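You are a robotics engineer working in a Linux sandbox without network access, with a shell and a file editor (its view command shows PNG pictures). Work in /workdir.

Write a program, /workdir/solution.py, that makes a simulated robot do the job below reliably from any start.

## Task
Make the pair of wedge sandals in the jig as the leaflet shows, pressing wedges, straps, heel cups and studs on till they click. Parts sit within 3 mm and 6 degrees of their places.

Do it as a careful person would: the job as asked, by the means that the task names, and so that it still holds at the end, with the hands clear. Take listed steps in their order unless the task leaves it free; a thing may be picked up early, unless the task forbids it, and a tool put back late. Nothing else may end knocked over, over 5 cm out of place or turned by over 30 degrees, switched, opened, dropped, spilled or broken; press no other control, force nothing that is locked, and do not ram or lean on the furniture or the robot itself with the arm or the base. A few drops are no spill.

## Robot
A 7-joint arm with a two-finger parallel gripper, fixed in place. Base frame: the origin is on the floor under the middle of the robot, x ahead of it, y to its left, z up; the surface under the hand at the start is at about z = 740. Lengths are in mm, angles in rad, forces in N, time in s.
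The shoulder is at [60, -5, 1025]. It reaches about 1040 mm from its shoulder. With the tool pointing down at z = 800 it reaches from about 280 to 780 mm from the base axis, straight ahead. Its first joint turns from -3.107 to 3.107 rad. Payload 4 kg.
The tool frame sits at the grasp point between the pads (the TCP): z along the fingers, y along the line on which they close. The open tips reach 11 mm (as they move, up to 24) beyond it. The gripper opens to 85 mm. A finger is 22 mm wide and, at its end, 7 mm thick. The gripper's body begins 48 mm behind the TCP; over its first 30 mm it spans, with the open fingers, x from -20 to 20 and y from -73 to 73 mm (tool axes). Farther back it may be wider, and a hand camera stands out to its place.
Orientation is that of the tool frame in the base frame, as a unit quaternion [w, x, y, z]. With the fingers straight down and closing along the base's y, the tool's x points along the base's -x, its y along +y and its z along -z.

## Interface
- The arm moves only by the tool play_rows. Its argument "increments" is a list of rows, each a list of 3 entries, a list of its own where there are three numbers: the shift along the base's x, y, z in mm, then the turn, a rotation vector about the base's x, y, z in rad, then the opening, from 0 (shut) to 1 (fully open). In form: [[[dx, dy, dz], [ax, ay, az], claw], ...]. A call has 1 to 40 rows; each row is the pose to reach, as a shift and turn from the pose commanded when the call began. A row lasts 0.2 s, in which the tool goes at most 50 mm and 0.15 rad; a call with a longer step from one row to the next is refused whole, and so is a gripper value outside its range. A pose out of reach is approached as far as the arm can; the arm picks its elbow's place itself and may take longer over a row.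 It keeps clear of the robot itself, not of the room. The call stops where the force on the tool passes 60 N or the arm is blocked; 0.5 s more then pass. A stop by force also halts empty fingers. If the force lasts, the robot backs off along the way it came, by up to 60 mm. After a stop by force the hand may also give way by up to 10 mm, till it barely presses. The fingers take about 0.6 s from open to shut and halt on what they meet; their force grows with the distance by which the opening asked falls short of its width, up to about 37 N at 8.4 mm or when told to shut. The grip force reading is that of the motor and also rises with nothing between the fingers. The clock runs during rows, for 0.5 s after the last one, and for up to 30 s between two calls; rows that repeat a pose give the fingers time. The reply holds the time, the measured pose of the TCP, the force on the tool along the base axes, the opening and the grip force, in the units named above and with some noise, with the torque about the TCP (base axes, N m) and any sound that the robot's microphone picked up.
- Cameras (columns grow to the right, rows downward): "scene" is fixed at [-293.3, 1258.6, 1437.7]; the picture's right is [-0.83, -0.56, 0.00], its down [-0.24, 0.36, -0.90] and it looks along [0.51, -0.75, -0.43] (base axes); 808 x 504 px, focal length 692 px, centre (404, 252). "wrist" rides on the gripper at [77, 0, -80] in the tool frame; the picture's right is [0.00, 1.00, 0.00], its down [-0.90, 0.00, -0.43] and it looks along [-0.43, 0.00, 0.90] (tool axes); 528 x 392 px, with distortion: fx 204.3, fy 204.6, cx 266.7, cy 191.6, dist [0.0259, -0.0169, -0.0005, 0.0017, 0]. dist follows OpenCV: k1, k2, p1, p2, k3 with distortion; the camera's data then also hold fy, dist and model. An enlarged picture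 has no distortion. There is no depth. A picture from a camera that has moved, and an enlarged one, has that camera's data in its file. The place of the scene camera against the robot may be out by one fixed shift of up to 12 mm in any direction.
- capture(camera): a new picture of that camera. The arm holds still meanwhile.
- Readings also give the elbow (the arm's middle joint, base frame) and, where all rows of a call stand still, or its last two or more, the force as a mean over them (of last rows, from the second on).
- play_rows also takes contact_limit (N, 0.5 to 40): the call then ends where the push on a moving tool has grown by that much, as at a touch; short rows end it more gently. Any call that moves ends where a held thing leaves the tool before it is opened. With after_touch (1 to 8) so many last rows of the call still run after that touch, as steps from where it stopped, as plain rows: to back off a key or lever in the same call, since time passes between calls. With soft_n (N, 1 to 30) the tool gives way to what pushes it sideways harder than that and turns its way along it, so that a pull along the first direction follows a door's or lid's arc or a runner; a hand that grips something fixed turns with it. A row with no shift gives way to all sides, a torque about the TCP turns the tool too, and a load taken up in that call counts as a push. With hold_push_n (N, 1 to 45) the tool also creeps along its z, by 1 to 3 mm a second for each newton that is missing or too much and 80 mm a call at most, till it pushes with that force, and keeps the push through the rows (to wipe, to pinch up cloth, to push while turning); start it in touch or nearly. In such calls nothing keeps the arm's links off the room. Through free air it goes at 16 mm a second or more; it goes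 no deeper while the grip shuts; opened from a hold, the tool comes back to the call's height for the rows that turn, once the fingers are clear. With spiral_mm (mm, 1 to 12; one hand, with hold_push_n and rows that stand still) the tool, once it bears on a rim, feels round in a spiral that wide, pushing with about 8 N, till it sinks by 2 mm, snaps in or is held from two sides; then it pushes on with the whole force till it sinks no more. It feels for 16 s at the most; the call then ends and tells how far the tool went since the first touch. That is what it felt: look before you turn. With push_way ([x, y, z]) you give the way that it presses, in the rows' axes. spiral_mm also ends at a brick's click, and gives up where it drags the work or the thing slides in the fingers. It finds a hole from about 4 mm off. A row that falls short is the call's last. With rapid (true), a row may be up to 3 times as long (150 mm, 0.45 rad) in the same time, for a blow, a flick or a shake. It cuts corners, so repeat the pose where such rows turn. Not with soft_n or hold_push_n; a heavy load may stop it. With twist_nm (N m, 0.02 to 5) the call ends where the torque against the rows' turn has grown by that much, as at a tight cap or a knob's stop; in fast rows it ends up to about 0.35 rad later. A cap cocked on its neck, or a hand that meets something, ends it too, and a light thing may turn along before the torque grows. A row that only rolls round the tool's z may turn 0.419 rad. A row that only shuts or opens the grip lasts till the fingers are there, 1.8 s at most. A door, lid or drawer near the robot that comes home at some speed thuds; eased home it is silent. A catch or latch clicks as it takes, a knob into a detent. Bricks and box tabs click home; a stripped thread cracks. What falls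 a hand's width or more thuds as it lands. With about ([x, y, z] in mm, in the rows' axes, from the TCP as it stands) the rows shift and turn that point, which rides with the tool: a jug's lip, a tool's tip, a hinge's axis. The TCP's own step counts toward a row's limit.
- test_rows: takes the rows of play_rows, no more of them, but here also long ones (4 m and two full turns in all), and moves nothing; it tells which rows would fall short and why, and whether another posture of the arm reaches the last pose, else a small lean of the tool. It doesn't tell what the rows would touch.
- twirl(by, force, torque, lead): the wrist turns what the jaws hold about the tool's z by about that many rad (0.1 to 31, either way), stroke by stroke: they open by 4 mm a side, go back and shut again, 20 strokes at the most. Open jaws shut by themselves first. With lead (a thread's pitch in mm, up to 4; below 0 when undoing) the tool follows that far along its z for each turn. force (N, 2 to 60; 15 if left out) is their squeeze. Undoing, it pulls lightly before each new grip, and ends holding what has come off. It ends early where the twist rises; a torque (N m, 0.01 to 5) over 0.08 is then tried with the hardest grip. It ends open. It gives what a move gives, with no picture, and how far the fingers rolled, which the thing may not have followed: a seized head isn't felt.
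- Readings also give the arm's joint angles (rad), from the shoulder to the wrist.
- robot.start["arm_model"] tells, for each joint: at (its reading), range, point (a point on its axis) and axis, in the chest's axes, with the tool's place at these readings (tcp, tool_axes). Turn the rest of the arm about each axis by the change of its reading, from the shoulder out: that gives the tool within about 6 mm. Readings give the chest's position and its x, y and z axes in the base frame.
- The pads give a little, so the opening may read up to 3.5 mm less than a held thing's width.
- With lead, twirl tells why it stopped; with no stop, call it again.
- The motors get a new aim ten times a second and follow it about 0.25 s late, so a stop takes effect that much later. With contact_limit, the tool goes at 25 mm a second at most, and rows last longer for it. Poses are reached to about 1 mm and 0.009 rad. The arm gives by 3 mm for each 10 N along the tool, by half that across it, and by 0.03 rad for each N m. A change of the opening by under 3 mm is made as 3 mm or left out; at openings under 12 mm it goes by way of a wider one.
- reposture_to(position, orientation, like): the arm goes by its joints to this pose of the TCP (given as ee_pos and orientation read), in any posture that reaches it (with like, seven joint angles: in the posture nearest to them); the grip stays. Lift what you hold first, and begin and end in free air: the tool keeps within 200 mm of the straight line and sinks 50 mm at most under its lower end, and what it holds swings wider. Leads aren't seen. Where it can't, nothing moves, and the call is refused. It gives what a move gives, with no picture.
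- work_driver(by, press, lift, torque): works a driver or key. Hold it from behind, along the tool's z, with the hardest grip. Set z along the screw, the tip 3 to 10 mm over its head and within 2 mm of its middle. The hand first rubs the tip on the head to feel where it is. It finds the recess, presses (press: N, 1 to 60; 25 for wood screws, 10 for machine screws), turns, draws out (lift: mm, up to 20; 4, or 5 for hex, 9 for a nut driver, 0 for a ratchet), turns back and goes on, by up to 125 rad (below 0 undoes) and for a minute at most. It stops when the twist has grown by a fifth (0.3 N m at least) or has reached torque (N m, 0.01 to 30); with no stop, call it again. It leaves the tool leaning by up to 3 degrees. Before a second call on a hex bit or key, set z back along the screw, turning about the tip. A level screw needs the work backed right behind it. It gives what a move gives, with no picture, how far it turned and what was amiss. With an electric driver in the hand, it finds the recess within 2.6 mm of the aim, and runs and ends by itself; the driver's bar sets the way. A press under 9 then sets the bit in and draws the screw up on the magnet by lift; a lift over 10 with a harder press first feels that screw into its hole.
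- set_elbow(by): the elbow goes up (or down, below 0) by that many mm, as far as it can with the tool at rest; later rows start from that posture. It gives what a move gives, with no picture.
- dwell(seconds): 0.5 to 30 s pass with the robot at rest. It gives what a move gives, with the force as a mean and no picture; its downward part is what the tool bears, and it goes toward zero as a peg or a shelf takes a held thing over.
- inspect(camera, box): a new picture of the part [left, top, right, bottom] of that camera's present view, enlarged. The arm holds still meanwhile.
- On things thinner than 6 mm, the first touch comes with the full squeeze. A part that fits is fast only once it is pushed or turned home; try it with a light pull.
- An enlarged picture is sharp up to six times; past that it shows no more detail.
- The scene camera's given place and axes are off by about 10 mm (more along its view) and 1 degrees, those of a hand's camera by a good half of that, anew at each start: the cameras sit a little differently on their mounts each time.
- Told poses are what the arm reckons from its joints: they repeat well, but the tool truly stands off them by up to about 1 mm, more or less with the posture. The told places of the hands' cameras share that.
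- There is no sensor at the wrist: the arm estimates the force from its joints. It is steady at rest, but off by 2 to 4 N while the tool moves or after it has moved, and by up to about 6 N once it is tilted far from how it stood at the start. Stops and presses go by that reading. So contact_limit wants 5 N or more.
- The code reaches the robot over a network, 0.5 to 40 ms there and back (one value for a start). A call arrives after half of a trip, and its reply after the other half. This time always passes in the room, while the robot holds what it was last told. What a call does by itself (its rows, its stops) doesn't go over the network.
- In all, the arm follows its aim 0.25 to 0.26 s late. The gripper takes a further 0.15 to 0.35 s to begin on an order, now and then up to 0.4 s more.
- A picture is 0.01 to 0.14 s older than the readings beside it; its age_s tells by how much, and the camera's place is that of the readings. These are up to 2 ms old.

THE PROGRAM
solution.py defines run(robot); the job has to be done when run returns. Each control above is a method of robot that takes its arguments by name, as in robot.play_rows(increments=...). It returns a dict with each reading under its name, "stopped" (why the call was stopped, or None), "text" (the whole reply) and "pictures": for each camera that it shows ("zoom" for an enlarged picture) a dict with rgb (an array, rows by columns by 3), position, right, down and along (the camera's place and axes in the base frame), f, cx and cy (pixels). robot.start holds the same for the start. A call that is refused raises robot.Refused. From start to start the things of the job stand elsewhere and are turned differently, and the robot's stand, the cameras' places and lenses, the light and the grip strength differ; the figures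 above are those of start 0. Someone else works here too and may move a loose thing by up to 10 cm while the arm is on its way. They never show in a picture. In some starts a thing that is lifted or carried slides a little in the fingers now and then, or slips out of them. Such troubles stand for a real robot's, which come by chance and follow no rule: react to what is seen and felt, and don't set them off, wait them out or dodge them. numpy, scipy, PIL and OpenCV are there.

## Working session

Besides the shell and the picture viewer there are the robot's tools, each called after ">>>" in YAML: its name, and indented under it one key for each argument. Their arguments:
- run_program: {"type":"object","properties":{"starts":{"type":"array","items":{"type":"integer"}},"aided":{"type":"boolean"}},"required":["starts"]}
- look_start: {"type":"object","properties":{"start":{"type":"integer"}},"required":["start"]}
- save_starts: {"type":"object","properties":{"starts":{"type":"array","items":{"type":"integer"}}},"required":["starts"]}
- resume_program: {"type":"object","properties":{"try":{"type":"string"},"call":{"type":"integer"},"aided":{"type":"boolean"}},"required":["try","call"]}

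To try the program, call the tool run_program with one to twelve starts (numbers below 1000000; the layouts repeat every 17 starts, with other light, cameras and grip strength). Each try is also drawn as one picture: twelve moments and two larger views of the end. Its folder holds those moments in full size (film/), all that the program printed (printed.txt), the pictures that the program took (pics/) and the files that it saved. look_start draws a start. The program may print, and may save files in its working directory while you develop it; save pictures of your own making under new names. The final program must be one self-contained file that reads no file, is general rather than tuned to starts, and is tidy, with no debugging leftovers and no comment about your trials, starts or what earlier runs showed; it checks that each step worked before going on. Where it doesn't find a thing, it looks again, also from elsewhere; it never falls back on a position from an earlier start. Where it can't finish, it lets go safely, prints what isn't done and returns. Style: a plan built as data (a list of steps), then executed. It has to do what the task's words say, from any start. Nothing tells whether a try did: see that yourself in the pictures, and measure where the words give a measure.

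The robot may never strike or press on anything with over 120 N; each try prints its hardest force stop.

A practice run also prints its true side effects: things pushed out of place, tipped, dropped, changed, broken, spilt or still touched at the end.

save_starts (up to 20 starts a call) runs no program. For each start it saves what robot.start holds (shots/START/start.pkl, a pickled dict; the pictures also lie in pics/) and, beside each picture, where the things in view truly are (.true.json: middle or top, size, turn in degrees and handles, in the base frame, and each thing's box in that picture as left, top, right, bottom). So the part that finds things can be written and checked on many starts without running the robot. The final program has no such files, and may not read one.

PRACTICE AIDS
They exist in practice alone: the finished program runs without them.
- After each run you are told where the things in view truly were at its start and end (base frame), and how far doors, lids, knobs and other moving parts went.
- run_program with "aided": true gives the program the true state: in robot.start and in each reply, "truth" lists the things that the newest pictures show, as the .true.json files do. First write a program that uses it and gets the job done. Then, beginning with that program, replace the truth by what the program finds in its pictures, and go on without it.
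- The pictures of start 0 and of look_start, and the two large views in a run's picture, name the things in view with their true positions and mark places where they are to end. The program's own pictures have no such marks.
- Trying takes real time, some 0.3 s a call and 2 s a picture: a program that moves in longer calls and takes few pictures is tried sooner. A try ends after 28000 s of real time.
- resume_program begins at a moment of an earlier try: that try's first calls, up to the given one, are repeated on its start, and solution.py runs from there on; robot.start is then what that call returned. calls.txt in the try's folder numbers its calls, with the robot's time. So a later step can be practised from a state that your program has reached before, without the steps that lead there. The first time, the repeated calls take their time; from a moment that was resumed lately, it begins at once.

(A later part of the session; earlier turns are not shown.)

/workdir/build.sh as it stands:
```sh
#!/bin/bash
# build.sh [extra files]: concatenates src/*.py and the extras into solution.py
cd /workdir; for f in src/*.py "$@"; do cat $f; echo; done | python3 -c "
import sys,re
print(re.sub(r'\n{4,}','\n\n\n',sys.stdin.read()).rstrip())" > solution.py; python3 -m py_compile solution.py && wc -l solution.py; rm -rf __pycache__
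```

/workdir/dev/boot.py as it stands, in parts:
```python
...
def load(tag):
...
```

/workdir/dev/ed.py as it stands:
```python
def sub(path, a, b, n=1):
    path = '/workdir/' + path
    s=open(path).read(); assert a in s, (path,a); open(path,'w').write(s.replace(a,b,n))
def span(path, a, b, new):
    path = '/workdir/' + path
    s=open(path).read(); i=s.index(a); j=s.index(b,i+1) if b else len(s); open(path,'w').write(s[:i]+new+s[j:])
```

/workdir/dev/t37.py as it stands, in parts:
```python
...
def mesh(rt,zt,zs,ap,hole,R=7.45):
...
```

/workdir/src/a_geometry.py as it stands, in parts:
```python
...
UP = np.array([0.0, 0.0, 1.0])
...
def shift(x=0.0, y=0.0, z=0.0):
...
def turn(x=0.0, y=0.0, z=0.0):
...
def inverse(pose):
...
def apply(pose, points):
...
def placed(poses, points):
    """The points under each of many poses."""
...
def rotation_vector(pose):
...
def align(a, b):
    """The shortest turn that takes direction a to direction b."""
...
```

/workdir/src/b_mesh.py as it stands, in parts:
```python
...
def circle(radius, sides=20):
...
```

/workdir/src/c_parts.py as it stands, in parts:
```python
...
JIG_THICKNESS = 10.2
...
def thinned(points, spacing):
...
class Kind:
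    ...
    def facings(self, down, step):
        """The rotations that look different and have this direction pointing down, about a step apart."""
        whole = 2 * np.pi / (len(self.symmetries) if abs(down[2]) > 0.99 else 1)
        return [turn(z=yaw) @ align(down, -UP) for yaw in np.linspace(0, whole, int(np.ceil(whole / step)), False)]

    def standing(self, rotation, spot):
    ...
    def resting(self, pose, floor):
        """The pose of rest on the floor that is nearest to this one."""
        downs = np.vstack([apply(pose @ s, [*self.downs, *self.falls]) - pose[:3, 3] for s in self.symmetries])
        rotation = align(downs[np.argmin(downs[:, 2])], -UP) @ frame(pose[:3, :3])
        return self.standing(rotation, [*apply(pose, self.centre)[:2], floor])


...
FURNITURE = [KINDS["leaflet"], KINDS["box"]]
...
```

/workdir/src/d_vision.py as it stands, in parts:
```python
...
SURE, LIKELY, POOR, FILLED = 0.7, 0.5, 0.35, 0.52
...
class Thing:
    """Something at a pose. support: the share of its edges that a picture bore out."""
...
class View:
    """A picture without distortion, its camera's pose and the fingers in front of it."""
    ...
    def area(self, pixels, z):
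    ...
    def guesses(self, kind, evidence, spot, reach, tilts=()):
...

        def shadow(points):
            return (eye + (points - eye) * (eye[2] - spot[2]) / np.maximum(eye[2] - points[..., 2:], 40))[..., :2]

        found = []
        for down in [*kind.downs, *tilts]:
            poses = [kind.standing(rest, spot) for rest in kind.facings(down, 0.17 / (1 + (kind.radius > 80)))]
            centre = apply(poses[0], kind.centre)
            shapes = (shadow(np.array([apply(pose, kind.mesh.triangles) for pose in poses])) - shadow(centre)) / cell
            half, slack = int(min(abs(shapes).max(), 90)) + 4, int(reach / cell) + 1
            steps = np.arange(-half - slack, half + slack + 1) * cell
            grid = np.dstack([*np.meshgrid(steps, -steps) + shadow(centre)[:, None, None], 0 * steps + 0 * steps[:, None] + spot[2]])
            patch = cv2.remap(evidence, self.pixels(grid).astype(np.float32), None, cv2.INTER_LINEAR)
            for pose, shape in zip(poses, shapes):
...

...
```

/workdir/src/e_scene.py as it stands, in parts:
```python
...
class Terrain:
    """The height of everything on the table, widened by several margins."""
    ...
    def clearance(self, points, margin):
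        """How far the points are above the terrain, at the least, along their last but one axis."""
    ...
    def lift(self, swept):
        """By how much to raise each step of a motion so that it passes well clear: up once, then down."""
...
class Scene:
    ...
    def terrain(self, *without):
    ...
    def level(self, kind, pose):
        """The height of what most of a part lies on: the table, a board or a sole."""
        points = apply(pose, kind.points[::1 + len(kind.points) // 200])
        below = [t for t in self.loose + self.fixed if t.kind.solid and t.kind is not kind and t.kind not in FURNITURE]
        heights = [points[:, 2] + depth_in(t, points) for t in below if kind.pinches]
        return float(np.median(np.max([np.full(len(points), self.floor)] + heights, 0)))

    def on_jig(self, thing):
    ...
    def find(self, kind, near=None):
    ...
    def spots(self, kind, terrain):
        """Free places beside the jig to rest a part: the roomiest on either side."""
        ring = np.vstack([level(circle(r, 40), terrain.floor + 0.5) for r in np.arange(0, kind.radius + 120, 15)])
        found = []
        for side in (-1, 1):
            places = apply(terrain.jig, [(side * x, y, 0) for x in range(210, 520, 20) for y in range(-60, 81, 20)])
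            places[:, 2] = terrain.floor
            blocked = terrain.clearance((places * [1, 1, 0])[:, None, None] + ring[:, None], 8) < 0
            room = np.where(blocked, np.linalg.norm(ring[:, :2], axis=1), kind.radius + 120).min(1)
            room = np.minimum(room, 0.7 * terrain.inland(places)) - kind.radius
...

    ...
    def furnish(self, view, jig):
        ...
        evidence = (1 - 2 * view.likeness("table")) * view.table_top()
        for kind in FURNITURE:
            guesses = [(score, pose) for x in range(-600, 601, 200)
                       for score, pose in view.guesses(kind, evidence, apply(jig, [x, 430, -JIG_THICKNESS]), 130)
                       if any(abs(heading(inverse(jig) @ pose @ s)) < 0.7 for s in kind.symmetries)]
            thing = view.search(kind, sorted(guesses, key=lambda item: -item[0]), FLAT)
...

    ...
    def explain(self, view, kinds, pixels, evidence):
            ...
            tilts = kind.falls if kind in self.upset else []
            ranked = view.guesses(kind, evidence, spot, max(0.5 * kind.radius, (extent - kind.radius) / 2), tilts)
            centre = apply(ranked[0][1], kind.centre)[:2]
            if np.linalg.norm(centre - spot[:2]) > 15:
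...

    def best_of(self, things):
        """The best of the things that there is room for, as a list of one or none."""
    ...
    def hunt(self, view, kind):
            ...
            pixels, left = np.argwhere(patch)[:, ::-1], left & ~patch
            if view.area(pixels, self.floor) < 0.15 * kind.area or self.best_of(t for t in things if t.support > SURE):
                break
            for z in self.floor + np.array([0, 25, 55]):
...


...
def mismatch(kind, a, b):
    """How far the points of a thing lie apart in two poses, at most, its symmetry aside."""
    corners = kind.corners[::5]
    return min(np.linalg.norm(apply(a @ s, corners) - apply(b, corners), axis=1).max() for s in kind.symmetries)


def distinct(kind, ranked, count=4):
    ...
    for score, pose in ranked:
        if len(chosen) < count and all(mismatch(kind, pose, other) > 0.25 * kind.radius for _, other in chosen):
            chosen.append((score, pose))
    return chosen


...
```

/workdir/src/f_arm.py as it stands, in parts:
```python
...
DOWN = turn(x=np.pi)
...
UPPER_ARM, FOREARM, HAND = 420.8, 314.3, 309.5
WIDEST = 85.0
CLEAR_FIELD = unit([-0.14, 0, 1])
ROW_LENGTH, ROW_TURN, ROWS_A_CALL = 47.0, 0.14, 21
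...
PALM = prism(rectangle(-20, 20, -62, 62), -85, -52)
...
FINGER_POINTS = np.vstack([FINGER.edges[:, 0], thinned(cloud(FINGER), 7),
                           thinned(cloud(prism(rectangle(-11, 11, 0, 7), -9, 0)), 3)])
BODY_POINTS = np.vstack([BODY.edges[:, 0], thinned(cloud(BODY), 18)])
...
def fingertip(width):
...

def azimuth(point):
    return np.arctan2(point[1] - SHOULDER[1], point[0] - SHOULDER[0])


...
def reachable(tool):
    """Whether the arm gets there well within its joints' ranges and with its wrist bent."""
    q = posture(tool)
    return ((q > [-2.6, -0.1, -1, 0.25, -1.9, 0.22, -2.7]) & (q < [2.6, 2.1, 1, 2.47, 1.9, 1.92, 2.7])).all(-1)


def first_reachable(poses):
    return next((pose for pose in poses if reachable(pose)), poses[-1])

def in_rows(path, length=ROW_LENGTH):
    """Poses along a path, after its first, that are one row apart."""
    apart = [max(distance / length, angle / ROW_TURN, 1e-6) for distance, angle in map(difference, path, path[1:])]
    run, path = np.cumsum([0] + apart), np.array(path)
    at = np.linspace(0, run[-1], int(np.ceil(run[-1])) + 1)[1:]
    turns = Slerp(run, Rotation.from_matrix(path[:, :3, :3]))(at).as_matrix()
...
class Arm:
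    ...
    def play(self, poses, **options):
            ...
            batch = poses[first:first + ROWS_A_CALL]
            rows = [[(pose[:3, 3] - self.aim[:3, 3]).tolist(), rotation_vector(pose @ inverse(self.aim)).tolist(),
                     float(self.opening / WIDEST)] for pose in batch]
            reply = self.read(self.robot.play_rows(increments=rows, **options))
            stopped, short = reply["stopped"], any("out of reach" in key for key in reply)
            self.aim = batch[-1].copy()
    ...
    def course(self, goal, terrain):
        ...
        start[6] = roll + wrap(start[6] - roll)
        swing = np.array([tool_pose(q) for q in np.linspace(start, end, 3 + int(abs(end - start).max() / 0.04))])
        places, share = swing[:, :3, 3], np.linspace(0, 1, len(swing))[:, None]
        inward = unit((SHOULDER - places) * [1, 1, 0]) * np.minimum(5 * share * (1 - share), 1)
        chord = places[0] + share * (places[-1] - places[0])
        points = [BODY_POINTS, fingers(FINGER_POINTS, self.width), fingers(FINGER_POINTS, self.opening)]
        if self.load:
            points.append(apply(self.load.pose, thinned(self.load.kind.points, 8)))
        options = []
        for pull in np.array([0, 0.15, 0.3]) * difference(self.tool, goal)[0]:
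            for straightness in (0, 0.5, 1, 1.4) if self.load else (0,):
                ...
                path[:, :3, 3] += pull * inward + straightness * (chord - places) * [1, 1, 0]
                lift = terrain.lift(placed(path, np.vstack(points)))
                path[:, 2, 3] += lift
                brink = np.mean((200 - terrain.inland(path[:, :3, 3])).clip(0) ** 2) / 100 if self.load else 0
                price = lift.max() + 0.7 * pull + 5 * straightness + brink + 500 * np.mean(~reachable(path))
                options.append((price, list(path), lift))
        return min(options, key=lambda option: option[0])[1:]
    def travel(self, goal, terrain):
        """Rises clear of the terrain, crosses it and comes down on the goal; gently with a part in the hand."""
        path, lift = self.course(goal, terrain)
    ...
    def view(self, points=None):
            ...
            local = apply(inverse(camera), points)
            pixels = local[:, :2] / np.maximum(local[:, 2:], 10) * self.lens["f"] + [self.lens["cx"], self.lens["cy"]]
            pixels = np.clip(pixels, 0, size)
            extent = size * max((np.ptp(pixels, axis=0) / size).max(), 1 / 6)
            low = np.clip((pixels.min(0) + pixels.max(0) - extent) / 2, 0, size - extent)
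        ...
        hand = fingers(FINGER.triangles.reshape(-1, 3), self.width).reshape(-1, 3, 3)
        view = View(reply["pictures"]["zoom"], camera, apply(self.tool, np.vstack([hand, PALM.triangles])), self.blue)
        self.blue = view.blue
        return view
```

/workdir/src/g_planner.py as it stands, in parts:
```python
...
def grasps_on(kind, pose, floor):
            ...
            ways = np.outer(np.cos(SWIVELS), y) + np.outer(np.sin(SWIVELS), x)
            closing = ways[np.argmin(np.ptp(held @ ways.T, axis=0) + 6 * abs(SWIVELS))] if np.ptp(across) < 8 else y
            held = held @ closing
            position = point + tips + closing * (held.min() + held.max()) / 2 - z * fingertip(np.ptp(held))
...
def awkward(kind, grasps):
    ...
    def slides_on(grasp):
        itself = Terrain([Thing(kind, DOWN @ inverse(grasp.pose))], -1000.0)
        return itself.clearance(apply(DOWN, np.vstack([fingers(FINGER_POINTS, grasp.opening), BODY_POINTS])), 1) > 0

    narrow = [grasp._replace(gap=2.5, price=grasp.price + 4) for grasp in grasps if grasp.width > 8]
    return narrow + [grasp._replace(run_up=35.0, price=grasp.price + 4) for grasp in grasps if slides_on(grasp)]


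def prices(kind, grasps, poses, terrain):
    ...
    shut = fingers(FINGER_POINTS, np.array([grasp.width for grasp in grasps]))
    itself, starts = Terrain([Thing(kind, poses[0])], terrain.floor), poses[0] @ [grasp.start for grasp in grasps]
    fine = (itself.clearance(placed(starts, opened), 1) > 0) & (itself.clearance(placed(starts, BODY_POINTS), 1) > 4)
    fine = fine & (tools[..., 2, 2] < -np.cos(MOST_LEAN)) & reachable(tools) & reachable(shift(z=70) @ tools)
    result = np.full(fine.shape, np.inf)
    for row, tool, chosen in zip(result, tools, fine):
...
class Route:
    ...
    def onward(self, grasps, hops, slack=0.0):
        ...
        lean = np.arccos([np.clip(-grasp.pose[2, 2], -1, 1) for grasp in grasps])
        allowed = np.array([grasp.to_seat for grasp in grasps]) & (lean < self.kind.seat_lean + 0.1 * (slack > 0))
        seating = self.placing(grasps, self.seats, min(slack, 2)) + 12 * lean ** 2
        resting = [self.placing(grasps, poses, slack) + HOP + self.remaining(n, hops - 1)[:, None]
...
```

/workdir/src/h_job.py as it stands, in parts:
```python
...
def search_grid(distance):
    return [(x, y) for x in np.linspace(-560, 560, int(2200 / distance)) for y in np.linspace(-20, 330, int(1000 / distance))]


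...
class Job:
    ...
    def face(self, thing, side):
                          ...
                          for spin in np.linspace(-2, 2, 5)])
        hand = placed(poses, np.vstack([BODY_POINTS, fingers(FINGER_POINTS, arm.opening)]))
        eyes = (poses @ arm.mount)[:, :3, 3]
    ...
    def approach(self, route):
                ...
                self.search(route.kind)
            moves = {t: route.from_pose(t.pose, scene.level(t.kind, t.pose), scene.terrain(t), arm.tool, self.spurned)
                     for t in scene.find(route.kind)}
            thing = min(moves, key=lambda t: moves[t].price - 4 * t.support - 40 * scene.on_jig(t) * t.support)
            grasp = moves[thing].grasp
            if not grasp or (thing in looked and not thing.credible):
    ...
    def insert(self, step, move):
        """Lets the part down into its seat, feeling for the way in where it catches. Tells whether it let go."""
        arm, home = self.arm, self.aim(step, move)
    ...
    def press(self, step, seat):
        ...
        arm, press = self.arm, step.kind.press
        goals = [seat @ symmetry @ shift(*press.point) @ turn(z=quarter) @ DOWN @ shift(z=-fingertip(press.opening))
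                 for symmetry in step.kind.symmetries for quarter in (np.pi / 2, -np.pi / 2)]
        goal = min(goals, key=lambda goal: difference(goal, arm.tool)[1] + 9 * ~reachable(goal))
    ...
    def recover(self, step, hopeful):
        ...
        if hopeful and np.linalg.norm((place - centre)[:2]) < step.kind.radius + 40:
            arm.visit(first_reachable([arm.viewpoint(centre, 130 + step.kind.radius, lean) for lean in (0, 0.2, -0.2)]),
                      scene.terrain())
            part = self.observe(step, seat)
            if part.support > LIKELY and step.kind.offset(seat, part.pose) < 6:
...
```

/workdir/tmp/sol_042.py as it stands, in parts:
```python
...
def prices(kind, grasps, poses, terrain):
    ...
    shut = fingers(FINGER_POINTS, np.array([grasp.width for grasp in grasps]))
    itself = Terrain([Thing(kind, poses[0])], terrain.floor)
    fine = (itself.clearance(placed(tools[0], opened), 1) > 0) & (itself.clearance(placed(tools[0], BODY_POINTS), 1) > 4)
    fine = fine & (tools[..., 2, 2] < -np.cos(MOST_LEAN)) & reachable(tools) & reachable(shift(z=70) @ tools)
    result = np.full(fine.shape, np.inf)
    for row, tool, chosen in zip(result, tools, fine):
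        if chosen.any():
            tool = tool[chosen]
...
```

```bash
cd /workdir; cat > tmp/e.py <<'EOF'
exec(open('/workdir/dev/ed.py').read())
P,V,S,A,G,J=['src/'+n+'.py' for n in 'c_parts d_vision e_scene f_arm g_planner h_job'.split()]
sub(P,'''        return [turn(z=yaw) @ align(down, -UP) for yaw in np.linspace(0, whole, int(np.ceil(whole / step)), False)]
''','''        yaws = np.linspace(0, whole, int(np.ceil(whole / step)), endpoint=False)
        return [turn(z=yaw) @ align(down, -UP) for yaw in yaws]
''')
sub(P,'''        downs = np.vstack([apply(pose @ s, [*self.downs, *self.falls]) - pose[:3, 3] for s in self.symmetries])
''','''        downs = np.vstack([apply(pose @ symmetry, [*self.downs, *self.falls]) - pose[:3, 3]
                           for symmetry in self.symmetries])
''')
sub(V,'''            return (eye + (points - eye) * (eye[2] - spot[2]) / np.maximum(eye[2] - points[..., 2:], 40))[..., :2]

        found = []
''','''            stretch = (eye[2] - spot[2]) / np.maximum(eye[2] - points[..., 2:], 40)
            return (eye + (points - eye) * stretch)[..., :2]

        found, step = [], 0.085 if kind.radius > 80 else 0.17
''')
sub(V,'kind.facings(down, 0.17 / (1 + (kind.radius > 80)))','kind.facings(down, step)')
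sub(V,'''            shapes = (shadow(np.array([apply(pose, kind.mesh.triangles) for pose in poses])) - shadow(centre)) / cell
''','''            shapes = shadow(np.array([apply(pose, kind.mesh.triangles) for pose in poses]))
            shapes = (shapes - shadow(centre)) / cell
''')
sub(V,'''            grid = np.dstack([*np.meshgrid(steps, -steps) + shadow(centre)[:, None, None], 0 * steps + 0 * steps[:, None] + spot[2]])
''','''            x, y = np.meshgrid(steps, -steps)
            grid = np.dstack([x, y, 0 * x]) + [*shadow(centre), spot[2]]
''')
sub(S,'''        below = [t for t in self.loose + self.fixed if t.kind.solid and t.kind is not kind and t.kind not in FURNITURE]
''','''        below = [t for t in self.loose + self.fixed if t.kind.solid and t.kind not in (kind, *FURNITURE)]
''')
sub(S,'''        ring = np.vstack([level(circle(r, 40), terrain.floor + 0.5) for r in np.arange(0, kind.radius + 120, 15)])
        found = []
''','''        ample, found = kind.radius + 120, []
        ring = np.vstack([level(circle(r, 40), terrain.floor + 0.5) for r in np.arange(0, ample, 15)])
''')
sub(S,'''            places = apply(terrain.jig, [(side * x, y, 0) for x in range(210, 520, 20) for y in range(-60, 81, 20)])
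''','''            grid = [(side * x, y, 0) for x in range(210, 520, 20) for y in range(-60, 81, 20)]
            places = apply(terrain.jig, grid)
''')
sub(S,'axis=1), kind.radius + 120).min(1)','axis=1), ample).min(1)')
sub(S,'''        for kind in FURNITURE:
            guesses = [(score, pose) for x in range(-600, 601, 200)
                       for score, pose in view.guesses(kind, evidence, apply(jig, [x, 430, -JIG_THICKNESS]), 130)
''','''        places = apply(jig, [(x, 430, -JIG_THICKNESS) for x in range(-600, 601, 200)])
        for kind in FURNITURE:
            guesses = [(score, pose) for place in places
                       for score, pose in view.guesses(kind, evidence, place, 130)
''')
sub(S,'''            ranked = view.guesses(kind, evidence, spot, max(0.5 * kind.radius, (extent - kind.radius) / 2), tilts)
''','''            ranked = view.guesses(kind, evidence, spot, max(kind.radius, extent - kind.radius) / 2, tilts)
''')
sub(S,'''            if view.area(pixels, self.floor) < 0.15 * kind.area or self.best_of(t for t in things if t.support > SURE):
''','''            settled = self.best_of(t for t in things if t.support > SURE)
            if settled or view.area(pixels, self.floor) < 0.15 * kind.area:
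''')
sub(S,'''    return min(np.linalg.norm(apply(a @ s, corners) - apply(b, corners), axis=1).max() for s in kind.symmetries)
''','''    return min(np.linalg.norm(apply(a @ symmetry, corners) - apply(b, corners), axis=1).max()
               for symmetry in kind.symmetries)
''')
sub(S,'''        if len(chosen) < count and all(mismatch(kind, pose, other) > 0.25 * kind.radius for _, other in chosen):
''','''        if len(chosen) < count and all(mismatch(kind, pose, other) > kind.radius / 4 for _, other in chosen):
''')
sub(A,'''    return ((q > [-2.6, -0.1, -1, 0.25, -1.9, 0.22, -2.7]) & (q < [2.6, 2.1, 1, 2.47, 1.9, 1.92, 2.7])).all(-1)
''','''    return ((q > JOINT_RANGES[0]) & (q < JOINT_RANGES[1])).all(-1)
''')
sub(A,'''WIDEST = 85.0
''','''JOINT_RANGES = (-2.6, -0.1, -1, 0.25, -1.9, 0.22, -2.7), (2.6, 2.1, 1, 2.47, 1.9, 1.92, 2.7)
WIDEST = 85.0
''')
sub(A,'''    apart = [max(distance / length, angle / ROW_TURN, 1e-6) for distance, angle in map(difference, path, path[1:])]
    run, path = np.cumsum([0] + apart), np.array(path)
''','''    steps = [max(way / length, angle / ROW_TURN, 1e-6) for way, angle in map(difference, path, path[1:])]
    run, path = np.cumsum([0] + steps), np.array(path)
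''')
sub(A,'''            rows = [[(pose[:3, 3] - self.aim[:3, 3]).tolist(), rotation_vector(pose @ inverse(self.aim)).tolist(),
                     float(self.opening / WIDEST)] for pose in batch]
''','''            rows = [[(pose[:3, 3] - self.aim[:3, 3]).tolist(),
                     rotation_vector(pose @ inverse(self.aim)).tolist(),
                     float(self.opening / WIDEST)] for pose in batch]
''')
sub(A,'''        swing = np.array([tool_pose(q) for q in np.linspace(start, end, 3 + int(abs(end - start).max() / 0.04))])
        places, share = swing[:, :3, 3], np.linspace(0, 1, len(swing))[:, None]
''','''        share = np.linspace(0, 1, 3 + int(abs(end - start).max() / 0.04))[:, None]
        swing = np.array([tool_pose(q) for q in start + share * (end - start)])
        places = swing[:, :3, 3]
''')
sub(A,'"""Rises clear of the terrain, crosses it and comes down on the goal; gently with a part in the hand."""','"""Rises clear of the terrain, crosses it and comes down on the goal; more gently when loaded."""')
sub(A,'''            pixels = local[:, :2] / np.maximum(local[:, 2:], 10) * self.lens["f"] + [self.lens["cx"], self.lens["cy"]]
            pixels = np.clip(pixels, 0, size)
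''','''            rays = local[:, :2] / np.maximum(local[:, 2:], 10)
            pixels = np.clip(rays * self.lens["f"] + [self.lens["cx"], self.lens["cy"]], 0, size)
''')
sub(A,'''        view = View(reply["pictures"]["zoom"], camera, apply(self.tool, np.vstack([hand, PALM.triangles])), self.blue)
''','''        hand = apply(self.tool, np.vstack([hand, PALM.triangles]))
        view = View(reply["pictures"]["zoom"], camera, hand, self.blue)
''')
sub(G,'''            closing = ways[np.argmin(np.ptp(held @ ways.T, axis=0) + 6 * abs(SWIVELS))] if np.ptp(across) < 8 else y
''','''            narrowest = ways[np.argmin(np.ptp(held @ ways.T, axis=0) + 6 * abs(SWIVELS))]
            closing = narrowest if np.ptp(across) < 8 else y
''')
sub(G,'''        return itself.clearance(apply(DOWN, np.vstack([fingers(FINGER_POINTS, grasp.opening), BODY_POINTS])), 1) > 0
''','''        return itself.clearance(apply(DOWN, hand_points(grasp.opening)), 1) > 0
''')
sub(A,'''def azimuth(point):''','''def hand_points(*widths):
    """Points of the gripper with its fingers at each of these openings."""
    return np.vstack([BODY_POINTS] + [fingers(FINGER_POINTS, width) for width in widths])


def azimuth(point):''')
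sub(A,'''        points = [BODY_POINTS, fingers(FINGER_POINTS, self.width), fingers(FINGER_POINTS, self.opening)]
        if self.load:
            points.append(apply(self.load.pose, thinned(self.load.kind.points, 8)))
        options = []
''','''        points, options = hand_points(self.width, self.opening), []
        if self.load:
            points = np.vstack([points, apply(self.load.pose, thinned(self.load.kind.points, 8))])
''')
sub(A,'placed(path, np.vstack(points))','placed(path, points)')
sub(J,'placed(poses, np.vstack([BODY_POINTS, fingers(FINGER_POINTS, arm.opening)]))','placed(poses, hand_points(arm.opening))')
sub(G,'''    return narrow + [grasp._replace(run_up=35.0, price=grasp.price + 4) for grasp in grasps if slides_on(grasp)]
''','''    sliding = [grasp._replace(run_up=35.0, price=grasp.price + 4) for grasp in grasps if slides_on(grasp)]
    return narrow + sliding
''')
sub(G,'''    itself, starts = Terrain([Thing(kind, poses[0])], terrain.floor), poses[0] @ [grasp.start for grasp in grasps]
    fine = (itself.clearance(placed(starts, opened), 1) > 0) & (itself.clearance(placed(starts, BODY_POINTS), 1) > 4)
    fine = fine & (tools[..., 2, 2] < -np.cos(MOST_LEAN)) & reachable(tools) & reachable(shift(z=70) @ tools)
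''','''    itself = Terrain([Thing(kind, poses[0])], terrain.floor)
    starts = poses[0] @ [grasp.start for grasp in grasps]
    fine = (tools[..., 2, 2] < -np.cos(MOST_LEAN)) & reachable(tools) & reachable(shift(z=70) @ tools)
    fine &= itself.clearance(placed(starts, opened), 1) > 0
    fine &= itself.clearance(placed(starts, BODY_POINTS), 1) > 4
''')
sub(G,'''            q = posture(tool)
            price = (3 * (terrain.clearance(tips, 4) < 0) + 1.0 * (terrain.clearance(tips, 8) < 0)
                     + 1.0 * (terrain.clearance(body, 22) < 15) + 2 * np.arccos(-tool[:, 2, 2].clip(-1, 1)) ** 2
                     + 0.1 * abs(q[:, 6]) + 2 * (q[:, 5] < 0.3) + 2 * (q[:, 5] > 1.75) + 2 * (q[:, 3] < 0.45))
            row[chosen] = np.where((terrain.clearance(tips, 1) > 0) & (terrain.clearance(body, 8) > 5), price, np.inf)
''','''            q, lean = posture(tool), np.arccos(-tool[:, 2, 2].clip(-1, 1))
            crowding = (3 * (terrain.clearance(tips, 4) < 0) + (terrain.clearance(tips, 8) < 0)
                        + (terrain.clearance(body, 22) < 15))
            strain = 0.1 * abs(q[:, 6]) + 2 * (q[:, 5] < 0.3) + 2 * (q[:, 5] > 1.75) + 2 * (q[:, 3] < 0.45)
            clear = (terrain.clearance(tips, 1) > 0) & (terrain.clearance(body, 8) > 5)
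            row[chosen] = np.where(clear, crowding + strain + 2 * lean ** 2, np.inf)
''')
sub(G,'''        allowed = np.array([grasp.to_seat for grasp in grasps]) & (lean < self.kind.seat_lean + 0.1 * (slack > 0))
''','''        allowed = [grasp.to_seat for grasp in grasps] & (lean < self.kind.seat_lean + 0.1 * (slack > 0))
''')
sub(J,'''    return [(x, y) for x in np.linspace(-560, 560, int(2200 / distance)) for y in np.linspace(-20, 330, int(1000 / distance))]
''','''    """Places round the jig whose views from this distance cover the table."""
    return [(x, y) for x in np.linspace(-560, 560, int(2200 / distance))
            for y in np.linspace(-20, 330, int(1000 / distance))]
''')
sub(J,'''            moves = {t: route.from_pose(t.pose, scene.level(t.kind, t.pose), scene.terrain(t), arm.tool, self.spurned)
                     for t in scene.find(route.kind)}
            thing = min(moves, key=lambda t: moves[t].price - 4 * t.support - 40 * scene.on_jig(t) * t.support)
''','''            moves = {t: route.from_pose(t.pose, scene.level(t.kind, t.pose), scene.terrain(t), arm.tool,
                                        self.spurned) for t in scene.find(route.kind)}
            thing = min(moves, key=lambda t: moves[t].price - (4 + 40 * scene.on_jig(t)) * t.support)
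''')
sub(J,'"""Lets the part down into its seat, feeling for the way in where it catches. Tells whether it let go."""','"""Lets the part down into its seat, feeling its way where it catches. Tells whether it let go."""')
sub(J,'''        goals = [seat @ symmetry @ shift(*press.point) @ turn(z=quarter) @ DOWN @ shift(z=-fingertip(press.opening))
''','''        tips = DOWN @ shift(z=-fingertip(press.opening))
        goals = [seat @ symmetry @ shift(*press.point) @ turn(z=quarter) @ tips
''')
sub(J,'''            arm.visit(first_reachable([arm.viewpoint(centre, 130 + step.kind.radius, lean) for lean in (0, 0.2, -0.2)]),
                      scene.terrain())
''','''            poses = [arm.viewpoint(centre, 130 + step.kind.radius, lean) for lean in (0, 0.2, -0.2)]
            arm.visit(first_reachable(poses), scene.terrain())
''')
sub(A,'''                price = lift.max() + 0.7 * pull + 5 * straightness + brink + 500 * np.mean(~reachable(path))
''','''                price = lift.max() + 0.7 * pull + 5 * straightness + brink + 500 * np.mean(~reachable(path))
''')
EOF
python3 tmp/e.py; awk 'length>110{print FILENAME":"FNR": "$0}' src/*.py; ./build.sh; python3 dev/unused.py | grep -v __; python3 dev/t49.py | tail -8; timeout 300 python3 dev/t4.py 17 18; python3 dev/t50.py 042_start21 | head -12
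```

```text
2145 solution.py
all 4
4.30503249168396 94.0427981475017 False (np.float64(3.853248848344303), array([[-0.96, -0.2 ,  0.21, -5.07],
       [-0.18,  0.98,  0.11, 33.  ],
       [-0.22,  0.07, -0.97, 56.37],
       [ 0.  ,  0.  ,  0.  ,  1.  ]]), array([[ -0.84,   0.45,  -0.29, 487.84],
       [ -0.52,  -0.83,   0.21, 358.22],
       [ -0.15,   0.33,   0.93, 749.63],
       [  0.  ,   0.  ,   0.  ,   1.  ]]))
17: 21s F2 R2
18: 22s F2 R2
042_start21 1 right outsole ends [109. 130.] min 109.0 -> 109.0 unreach 0 0 of 12 lift 22.0 26.0 hmax 83.0 dq 0.03
042_start21 5 right wedge ends [106. 131.] min 106.0 -> 106.0 unreach 0 0 of 22 lift 8.0 11.0 hmax 79.0 dq 0.04
042_start21 6 left toe strap ends [150.  84.] min 71.0 -> 84.0 unreach 0 0 of 38 lift 105.0 108.0 hmax 99.0 dq 0.05
042_start21 6 left toe strap ends [ 89. 213.] min 89.0 -> 89.0 unreach 0 0 of 40 lift 0.0 13.0 hmax 122.0 dq 0.04
042_start21 7 right toe strap ends [293.  63.] min 63.0 -> 63.0 unreach 0 0 of 22 lift 35.0 37.0 hmax 87.0 dq 0.04
042_start21 7 right toe strap ends [90. 82.] min -47.0 -> 82.0 unreach 0 0 of 51 lift 102.0 104.0 hmax 98.0 dq 0.07
042_start21 7 right toe strap ends [ 90. 213.] min 90.0 -> 90.0 unreach 0 0 of 33 lift 0.0 12.0 hmax 122.0 dq 0.04
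042_start21 8 narrow strap ends [102.  91.] min 22.0 -> 91.0 unreach 0 0 of 66 lift 130.0 145.0 hmax 102.0 dq 0.05
042_start21 8 narrow strap ends [ 90. 163.] min 90.0 -> 90.0 unreach 0 0 of 71 lift 33.0 51.0 hmax 152.0 dq 0.06
042_start21 9 narrow strap ends [316.  94.] min 94.0 -> 94.0 unreach 0 0 of 14 lift 33.0 37.0 hmax 80.0 dq 0.03
042_start21 9 narrow strap ends [88. 90.] min -71.0 -> 88.0 unreach 0 0 of 59 lift 109.0 120.0 hmax 105.0 dq 0.05
042_start21 9 narrow strap ends [ 90. 163.] min 90.0 -> 90.0 unreach 0 0 of 66 lift 33.0 50.0 hmax 151.0 dq 0.04
```

```bash
cd /workdir; cp -r src bak/src_045; cp solution.py bak/solution_045.py
```

```text
(no output)
```

>>> run_program:
  starts: [47,48,49,50,51,52,53,54]

```text
start 47: the program ran to its end; ended at 1205 s after 683 calls; force stops 0; side effects: none; picture: runs/045_start47/film.png
truly, at the start (base frame, mm): left outsole middle [221.0, 432.0, 752.0], turned -43.0 degrees; left midsole middle [132.0, 514.0, 744.0], turned -45.0 degrees; large flower middle [353.0, 782.0, 743.0], turned 11.0 degrees; small flower middle [343.0, 687.0, 743.0], turned 6.0 degrees; right outsole middle [489.0, 123.0, 752.0], turned -46.0 degrees; right midsole middle [572.0, 65.0, 744.0], turned -45.0 degrees; large flower middle [578.0, 346.0, 743.0], turned -42.0 degrees; small flower middle [671.0, 357.0, 743.0], turned -96.0 degrees; left cork wedge middle [22.0, 586.0, 758.0], turned 141.0 degrees; left toe strap middle [152.0, 709.0, 756.0], turned -62.0 degrees; narrow strap middle [423.0, 587.0, 749.0], turned -178.0 degrees; instep strap middle [258.0, 644.0, 755.0], turned 87.0 degrees; heel cup middle [465.0, 476.0, 761.0], turned -77.0 degrees; flower stud middle [538.0, 275.0, 746.0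], turned -134.0 degrees; right cork wedge middle [695.0, -59.0, 758.0], turned -91.0 degrees; right toe strap middle [651.0, 238.0, 761.0], turned 15.0 degrees
truly, at the end (base frame, mm): left outsole middle [319.0, 329.0, 762.0], turned -45.0 degrees; left midsole middle [320.0, 329.0, 762.0], turned -45.0 degrees; large flower middle [444.0, 294.0, 824.0], turned 6.0 degrees; small flower middle [444.0, 294.0, 831.0], turned 15.0 degrees; right outsole middle [400.0, 248.0, 762.0], turned -45.0 degrees; right midsole middle [400.0, 249.0, 762.0], turned -45.0 degrees; large flower middle [365.0, 374.0, 824.0], turned -45.0 degrees; small flower middle [365.0, 373.0, 831.0], turned -105.0 degrees; left cork wedge middle [319.0, 329.0, 785.0], turned -45.0 degrees; left toe strap middle [365.0, 373.0, 808.0], turned -45.0 degrees; narrow strap middle [325.0, 342.0, 805.0], turned 135.0 degrees; instep strap middle [379.0, 221.0, 815.0], turned 135.0 degrees; heel cup middle [334.0, 179.0, 814.0], turned -45.0 degrees; flower stud middle [444.0, 294.0, 841.0], turned -130.0 degrees; right cork wedge middle [400.0, 249.0, 785.0], turned -45.0 degrees; right toe strap middle [444.0, 294.0, 808.0], turned -45.0 degrees
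left outsole: the part has moved
left large flower: stopped in row 7: the held thing left the tool; the commanded pose is now the measured one
Both sandals are made.

start 48: the program ran to its end; ended at 1412 s after 754 calls; force stops 0; side effects: none; picture: runs/045_start48/film.png
truly, at the start (base frame, mm): left outsole middle [360.0, 240.0, 752.0], turned -86.0 degrees; left midsole middle [390.0, 351.0, 744.0], turned -90.0 degrees; large flower middle [699.0, -56.0, 743.0], turned -146.0 degrees; small flower middle [667.0, 34.0, 743.0], turned 37.0 degrees; right outsole middle [394.0, -149.0, 752.0], turned -97.0 degrees; right midsole middle [400.0, -259.0, 744.0], turned -90.0 degrees; large flower middle [603.0, -20.0, 743.0], turned -79.0 degrees; small flower middle [679.0, 100.0, 743.0], turned 159.0 degrees; left cork wedge middle [430.0, 536.0, 758.0], turned 144.0 degrees; left toe strap middle [733.0, 457.0, 751.0], turned 123.0 degrees; narrow strap middle [599.0, 174.0, 752.0], turned 118.0 degrees; instep strap middle [635.0, 337.0, 752.0], turned 13.0 degrees; heel cup middle [659.0, 169.0, 761.0], turned -77.0 degrees; flower stud middle [729.0, 66.0, 746.0], turned 88.0 degrees; right cork wedge middle [418.0, -429.0, 758.0], turned 41.0 degrees; right toe strap middle [715.0, -177.0, 751.0], turned -102.0 degrees
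truly, at the end (base frame, mm): left outsole middle [409.0, 108.0, 762.0], turned -90.0 degrees; left midsole middle [409.0, 108.0, 762.0], turned -90.0 degrees; large flower middle [472.0, -8.0, 824.0], turned -141.0 degrees; small flower middle [472.0, -8.0, 831.0], turned 30.0 degrees; right outsole middle [409.0, -8.0, 762.0], turned -91.0 degrees; right midsole middle [409.0, -8.0, 762.0], turned -91.0 degrees; large flower middle [472.0, 106.0, 824.0], turned -91.0 degrees; small flower middle [472.0, 106.0, 831.0], turned 148.0 degrees; left cork wedge middle [409.0, 108.0, 785.0], turned -90.0 degrees; left toe strap middle [472.0, 107.0, 808.0], turned -90.0 degrees; narrow strap middle [422.0, 112.0, 805.0], turned 90.0 degrees; instep strap middle [375.0, 112.0, 815.0], turned 90.0 degrees; heel cup middle [313.0, 110.0, 814.0], turned -90.0 degrees; flower stud middle [472.0, -8.0, 841.0], turned 88.0 degrees; right cork wedge middle [409.0, -8.0, 785.0], turned -91.0 degrees; right toe strap middle [472.0, -8.0, 808.0], turned -91.0 degrees
right midsole: stopped in row 8: the held thing left the tool; the commanded pose is now the measured one
right narrow strap: stopped in row 6: the held thing left the tool; the commanded pose is now the measured one
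Both sandals are made.

start 49: the program ran to its end; ended at 1168 s after 647 calls; force stops 0; side effects: none; picture: runs/045_start49/film.png
truly, at the start (base frame, mm): left outsole middle [394.0, 230.0, 752.0], turned -89.0 degrees; left midsole middle [390.0, 350.0, 744.0], turned -85.0 degrees; large flower middle [701.0, 317.0, 743.0], turned 46.0 degrees; small flower middle [646.0, 145.0, 743.0], turned -87.0 degrees; right outsole middle [389.0, -156.0, 752.0], turned -87.0 degrees; right midsole middle [400.0, -259.0, 744.0], turned -90.0 degrees; large flower middle [600.0, -61.0, 743.0], turned -98.0 degrees; small flower middle [700.0, 60.0, 743.0], turned -176.0 degrees; left cork wedge middle [372.0, 539.0, 758.0], turned 71.0 degrees; left toe strap middle [662.0, 210.0, 751.0], turned 30.0 degrees; narrow strap middle [617.0, 297.0, 752.0], turned -59.0 degrees; instep strap middle [543.0, 165.0, 780.0], turned 104.0 degrees; heel cup middle [603.0, 87.0, 761.0], turned 5.0 degrees; flower stud middle [497.0, -85.0, 746.0], turned -55.0 degrees; right cork wedge middle [390.0, -373.0, 758.0], turned -93.0 degrees; right toe strap middle [695.0, -381.0, 751.0], turned -163.0 degrees
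truly, at the end (base frame, mm): left outsole middle [409.0, 108.0, 762.0], turned -90.0 degrees; left midsole middle [408.0, 107.0, 762.0], turned -90.0 degrees; large flower middle [472.0, -6.0, 824.0], turned 64.0 degrees; small flower middle [471.0, 107.0, 831.0], turned -91.0 degrees; right outsole middle [409.0, -8.0, 762.0], turned -90.0 degrees; right midsole middle [409.0, -8.0, 762.0], turned -90.0 degrees; large flower middle [472.0, 107.0, 824.0], turned -90.0 degrees; small flower middle [472.0, -7.0, 831.0], turned -149.0 degrees; left cork wedge middle [409.0, 108.0, 785.0], turned -90.0 degrees; left toe strap middle [472.0, 107.0, 807.0], turned -90.0 degrees; narrow strap middle [422.0, -12.0, 805.0], turned -90.0 degrees; instep strap middle [375.0, 112.0, 815.0], turned 90.0 degrees; heel cup middle [313.0, 110.0, 814.0], turned -90.0 degrees; flower stud middle [472.0, -7.0, 841.0], turned -86.0 degrees; right cork wedge middle [409.0, -8.0, 785.0], turned -90.0 degrees; right toe strap middle [472.0, -7.0, 808.0], turned -90.0 degrees
right midsole: the part has moved
Both sandals are made.

start 50: the program ran to its end; ended at 1112 s after 624 calls; force stops 0; side effects: none; picture: runs/045_start50/film.png
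truly, at the start (base frame, mm): left outsole middle [392.0, 350.0, 752.0], turned -96.0 degrees; left midsole middle [400.0, 459.0, 744.0], turned -90.0 degrees; large flower middle [696.0, 219.0, 743.0], turned -40.0 degrees; small flower middle [658.0, 73.0, 743.0], turned 81.0 degrees; right outsole middle [401.0, -39.0, 752.0], turned -87.0 degrees; right midsole middle [400.0, -159.0, 744.0], turned -90.0 degrees; large flower middle [587.0, 39.0, 743.0], turned 98.0 degrees; small flower middle [591.0, 256.0, 743.0], turned 66.0 degrees; left cork wedge middle [391.0, 620.0, 758.0], turned -128.0 degrees; left toe strap middle [653.0, 594.0, 751.0], turned -77.0 degrees; narrow strap middle [707.0, 482.0, 749.0], turned -30.0 degrees; instep strap middle [675.0, 337.0, 750.0], turned 30.0 degrees; heel cup middle [591.0, 192.0, 761.0], turned -90.0 degrees; flower stud middle [669.0, -97.0, 746.0], turned -18.0 degrees; right cork wedge middle [454.0, -351.0, 758.0], turned -19.0 degrees; right toe strap middle [688.0, -193.0, 751.0], turned -77.0 degrees
truly, at the end (base frame, mm): left outsole middle [408.0, 209.0, 762.0], turned -90.0 degrees; left midsole middle [408.0, 209.0, 762.0], turned -90.0 degrees; large flower middle [472.0, 93.0, 824.0], turned -39.0 degrees; small flower middle [471.0, 209.0, 831.0], turned 90.0 degrees; right outsole middle [409.0, 92.0, 762.0], turned -91.0 degrees; right midsole middle [409.0, 92.0, 762.0], turned -90.0 degrees; large flower middle [470.0, 209.0, 824.0], turned 116.0 degrees; small flower middle [472.0, 93.0, 831.0], turned 89.0 degrees; left cork wedge middle [408.0, 209.0, 785.0], turned -90.0 degrees; left toe strap middle [471.0, 209.0, 808.0], turned -90.0 degrees; narrow strap middle [421.0, 214.0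, 805.0], turned 90.0 degrees; instep strap middle [375.0, 88.0, 815.0], turned 90.0 degrees; heel cup middle [313.0, 91.0, 814.0], turned -90.0 degrees; flower stud middle [471.0, 209.0, 841.0], turned -25.0 degrees; right cork wedge middle [409.0, 92.0, 785.0], turned -90.0 degrees; right toe strap middle [472.0, 93.0, 808.0], turned -90.0 degrees
Both sandals are made.

start 51: the program ran to its end; ended at 1194 s after 662 calls; force stops 0; side effects: none; picture: runs/045_start51/film.png
truly, at the start (base frame, mm): left outsole middle [442.0, 235.0, 752.0], turned -87.0 degrees; left midsole middle [435.0, 347.0, 744.0], turned -90.0 degrees; large flower middle [543.0, 509.0, 743.0], turned 34.0 degrees; small flower middle [720.0, 226.0, 743.0], turned -126.0 degrees; right outsole middle [436.0, -130.0, 752.0], turned 104.0 degrees; right midsole middle [450.0, -259.0, 744.0], turned -90.0 degrees; large flower middle [713.0, -3.0, 743.0], turned -88.0 degrees; left cork wedge middle [404.0, 539.0, 758.0], turned -3.0 degrees; left toe strap middle [735.0, 395.0, 751.0], turned 86.0 degrees; narrow strap middle [833.0, 304.0, 749.0], turned 48.0 degrees; instep strap middle [643.0, 205.0, 754.0], turned 47.0 degrees; heel cup middle [612.0, 141.0, 761.0], turned -38.0 degrees; flower stud middle [691.0, 305.0, 746.0], turned -173.0 degrees; right cork wedge middle [457.0, -438.0, 758.0], turned -151.0 degrees; right toe strap middle [629.0, -414.0, 755.0], turned 78.0 degrees; narrow strap middle [631.0, 5.0, 749.0], turned -54.0 degrees
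truly, at the end (base frame, mm): left outsole middle [459.0, 108.0, 762.0], turned -90.0 degrees; left midsole middle [459.0, 107.0, 762.0], turned -90.0 degrees; large flower middle [522.0, -7.0, 824.0], turned 12.0 degrees; small flower middle [522.0, 106.0, 831.0], turned -151.0 degrees; right outsole middle [458.0, -9.0, 762.0], turned -90.0 degrees; right midsole middle [458.0, -8.0, 762.0], turned -90.0 degrees; large flower middle [522.0, 107.0, 824.0], turned -90.0 degrees; small flower middle [521.0, -8.0, 831.0], turned 90.0 degrees; left cork wedge middle [459.0, 108.0, 785.0], turned -90.0 degrees; left toe strap middle [522.0, 107.0, 808.0], turned -90.0 degrees; narrow strap middle [471.0, -13.0, 805.0], turned 90.0 degrees; instep strap middle [424.0, -13.0, 815.0], turned 90.0 degrees; heel cup middle [363.0, 110.0, 814.0], turned -90.0 degrees; flower stud middle [522.0, 107.0, 841.0], turned 167.0 degrees; right cork wedge middle [458.0, -8.0, 785.0], turned -90.0 degrees; right toe strap middle [521.0, -7.0, 808.0], turned -90.0 degrees
Both sandals are made.

start 52: the program ran to its end; ended at 1109 s after 639 calls; force stops 0; side effects: none; picture: runs/045_start52/film.png
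truly, at the start (base frame, mm): left outsole middle [452.0, 289.0, 752.0], turned -93.0 degrees; left midsole middle [444.0, 397.0, 744.0], turned -89.0 degrees; large flower middle [638.0, 204.0, 743.0], turned -86.0 degrees; small flower middle [699.0, 482.0, 743.0], turned -174.0 degrees; right outsole middle [438.0, -112.0, 752.0], turned -91.0 degrees; right midsole middle [450.0, -209.0, 744.0], turned -90.0 degrees; large flower middle [640.0, -13.0, 743.0], turned -90.0 degrees; small flower middle [731.0, 171.0, 743.0], turned 98.0 degrees; left cork wedge middle [418.0, 583.0, 758.0], turned -173.0 degrees; left toe strap middle [609.0, 608.0, 751.0], turned -154.0 degrees; narrow strap middle [737.0, 401.0, 749.0], turned -19.0 degrees; instep strap middle [732.0, 259.0, 750.0], turned 129.0 degrees; heel cup middle [638.0, 128.0, 761.0], turned -101.0 degrees; flower stud middle [707.0, 95.0, 746.0], turned -37.0 degrees; right cork wedge middle [469.0, -400.0, 758.0], turned -164.0 degrees; right toe strap middle [711.0, -230.0, 751.0], turned -28.0 degrees
truly, at the end (base frame, mm): left outsole middle [458.0, 158.0, 762.0], turned -90.0 degrees; left midsole middle [458.0, 158.0, 762.0], turned -90.0 degrees; large flower middle [520.0, 158.0, 824.0], turned -90.0 degrees; small flower middle [522.0, 44.0, 831.0], turned 147.0 degrees; right outsole middle [459.0, 43.0, 762.0], turned -89.0 degrees; right midsole middle [459.0, 43.0, 762.0], turned -89.0 degrees; large flower middle [522.0, 44.0, 824.0], turned -90.0 degrees; small flower middle [520.0, 158.0, 831.0], turned 90.0 degrees; left cork wedge middle [458.0, 158.0, 785.0], turned -90.0 degrees; left toe strap middle [521.0, 158.0, 808.0], turned -90.0 degrees; narrow strap middle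 [472.0, 38.0, 805.0], turned 91.0 degrees; instep strap middle [425.0, 38.0, 815.0], turned 91.0 degrees; heel cup middle [362.0, 160.0, 814.0], turned -90.0 degrees; flower stud middle [521.0, 158.0, 841.0], turned -74.0 degrees; right cork wedge middle [459.0, 43.0, 785.0], turned -89.0 degrees; right toe strap middle [522.0, 44.0, 807.0], turned -89.0 degrees
Both sandals are made.

start 53: the program ran to its end; ended at 1155 s after 636 calls; force stops 0; side effects: none; picture: runs/045_start53/film.png
truly, at the start (base frame, mm): left outsole middle [395.0, 181.0, 752.0], turned -89.0 degrees; left midsole middle [401.0, 296.0, 744.0], turned -91.0 degrees; large flower middle [652.0, -48.0, 743.0], turned -171.0 degrees; small flower middle [669.0, 168.0, 743.0], turned -1.0 degrees; right outsole middle [401.0, -193.0, 752.0], turned -91.0 degrees; right midsole middle [395.0, -299.0, 744.0], turned -90.0 degrees; large flower middle [590.0, -113.0, 743.0], turned -90.0 degrees; small flower middle [680.0, 62.0, 743.0], turned -60.0 degrees; left cork wedge middle [351.0, 493.0, 758.0], turned -11.0 degrees; left toe strap middle [650.0, 520.0, 751.0], turned -146.0 degrees; narrow strap middle [601.0, 281.0, 754.0], turned 84.0 degrees; instep strap middle [685.0, 412.0, 750.0], turned -77.0 degrees; heel cup middle [599.0, 69.0, 761.0], turned 55.0 degrees; flower stud middle [657.0, 328.0, 746.0], turned -149.0 degrees; right cork wedge middle [439.0, -504.0, 758.0], turned 161.0 degrees; right toe strap middle [656.0, -303.0, 751.0], turned -16.0 degrees
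truly, at the end (base frame, mm): left outsole middle [408.0, 58.0, 762.0], turned -90.0 degrees; left midsole middle [408.0, 58.0, 762.0], turned -90.0 degrees; large flower middle [472.0, -57.0, 824.0], turned -141.0 degrees; small flower middle [472.0, -57.0, 831.0], turned -30.0 degrees; right outsole middle [409.0, -59.0, 762.0], turned -90.0 degrees; right midsole middle [409.0, -59.0, 762.0], turned -90.0 degrees; large flower middle [471.0, 57.0, 824.0], turned -90.0 degrees; small flower middle [471.0, 57.0, 831.0], turned -91.0 degrees; left cork wedge middle [408.0, 58.0, 785.0], turned -90.0 degrees; left toe strap middle [471.0, 57.0, 808.0], turned -90.0 degrees; narrow strap middle [422.0, -63.0, 805.0], turned 91.0 degrees; instep strap middle [374.0, 62.0, 815.0], turned -90.0 degrees; heel cup middle [313.0, -62.0, 814.0], turned -90.0 degrees; flower stud middle [471.0, 57.0, 841.0], turned -155.0 degrees; right cork wedge middle [409.0, -59.0, 785.0], turned -89.0 degrees; right toe strap middle [472.0, -57.0, 807.0], turned -89.0 degrees
Both sandals are made.

start 54: the program ran to its end; ended at 1202 s after 656 calls; force stops 0; side effects: none; picture: runs/045_start54/film.png
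truly, at the start (base frame, mm): left outsole middle [422.0, 352.0, 752.0], turned -90.0 degrees; left midsole middle [465.0, 456.0, 744.0], turned -92.0 degrees; large flower middle [703.0, 478.0, 743.0], turned 22.0 degrees; small flower middle [615.0, 127.0, 743.0], turned -33.0 degrees; right outsole middle [413.0, -35.0, 752.0], turned -78.0 degrees; right midsole middle [450.0, -159.0, 744.0], turned -90.0 degrees; large flower middle [709.0, 72.0, 743.0], turned -78.0 degrees; small flower middle [739.0, 238.0, 743.0], turned 151.0 degrees; left cork wedge middle [458.0, 636.0, 758.0], turned 40.0 degrees; left toe strap middle [771.0, 599.0, 751.0], turned 153.0 degrees; narrow strap middle [641.0, 284.0, 752.0], turned -179.0 degrees; instep strap middle [726.0, 157.0, 750.0], turned -62.0 degrees; heel cup middle [635.0, 206.0, 761.0], turned -77.0 degrees; flower stud middle [750.0, 303.0, 746.0], turned 107.0 degrees; right cork wedge middle [411.0, -350.0, 758.0], turned -154.0 degrees; right toe strap middle [697.0, -122.0, 751.0], turned -150.0 degrees
truly, at the end (base frame, mm): left outsole middle [459.0, 208.0, 762.0], turned -90.0 degrees; left midsole middle [459.0, 208.0, 762.0], turned -90.0 degrees; large flower middle [522.0, 94.0, 824.0], turned 13.0 degrees; small flower middle [522.0, 207.0, 831.0], turned -30.0 degrees; right outsole middle [459.0, 93.0, 762.0], turned -90.0 degrees; right midsole middle [459.0, 93.0, 762.0], turned -90.0 degrees; large flower middle [522.0, 207.0, 824.0], turned -89.0 degrees; small flower middle [522.0, 94.0, 831.0], turned 151.0 degrees; left cork wedge middle [459.0, 208.0, 785.0], turned -90.0 degrees; left toe strap middle [522.0, 207.0, 808.0], turned -90.0 degrees; narrow strap middle [472.0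, 213.0, 805.0], turned 90.0 degrees; instep strap middle [425.0, 213.0, 815.0], turned 90.0 degrees; heel cup middle [363.0, 210.0, 814.0], turned -90.0 degrees; flower stud middle [522.0, 94.0, 841.0], turned 104.0 degrees; right cork wedge middle [459.0, 93.0, 785.0], turned -90.0 degrees; right toe strap middle [522.0, 94.0, 808.0], turned -90.0 degrees
Both sandals are made.
```

```bash
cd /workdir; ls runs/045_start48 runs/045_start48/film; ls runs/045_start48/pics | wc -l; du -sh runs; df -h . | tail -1
```

```text
runs/045_start48:
calls.txt
film
film.png
pics
printed.txt
solution.py

runs/045_start48/film:
00_0s.png
01_57s.png
02_110s.png
03_173s.png
04_243s.png
05_342s.png
06_483s.png
07_668s.png
08_925s.png
09_1084s.png
10_1268s.png
11_1412s.png
394
13G	runs
/dev/vda        252G   14G   68G  18% /
```

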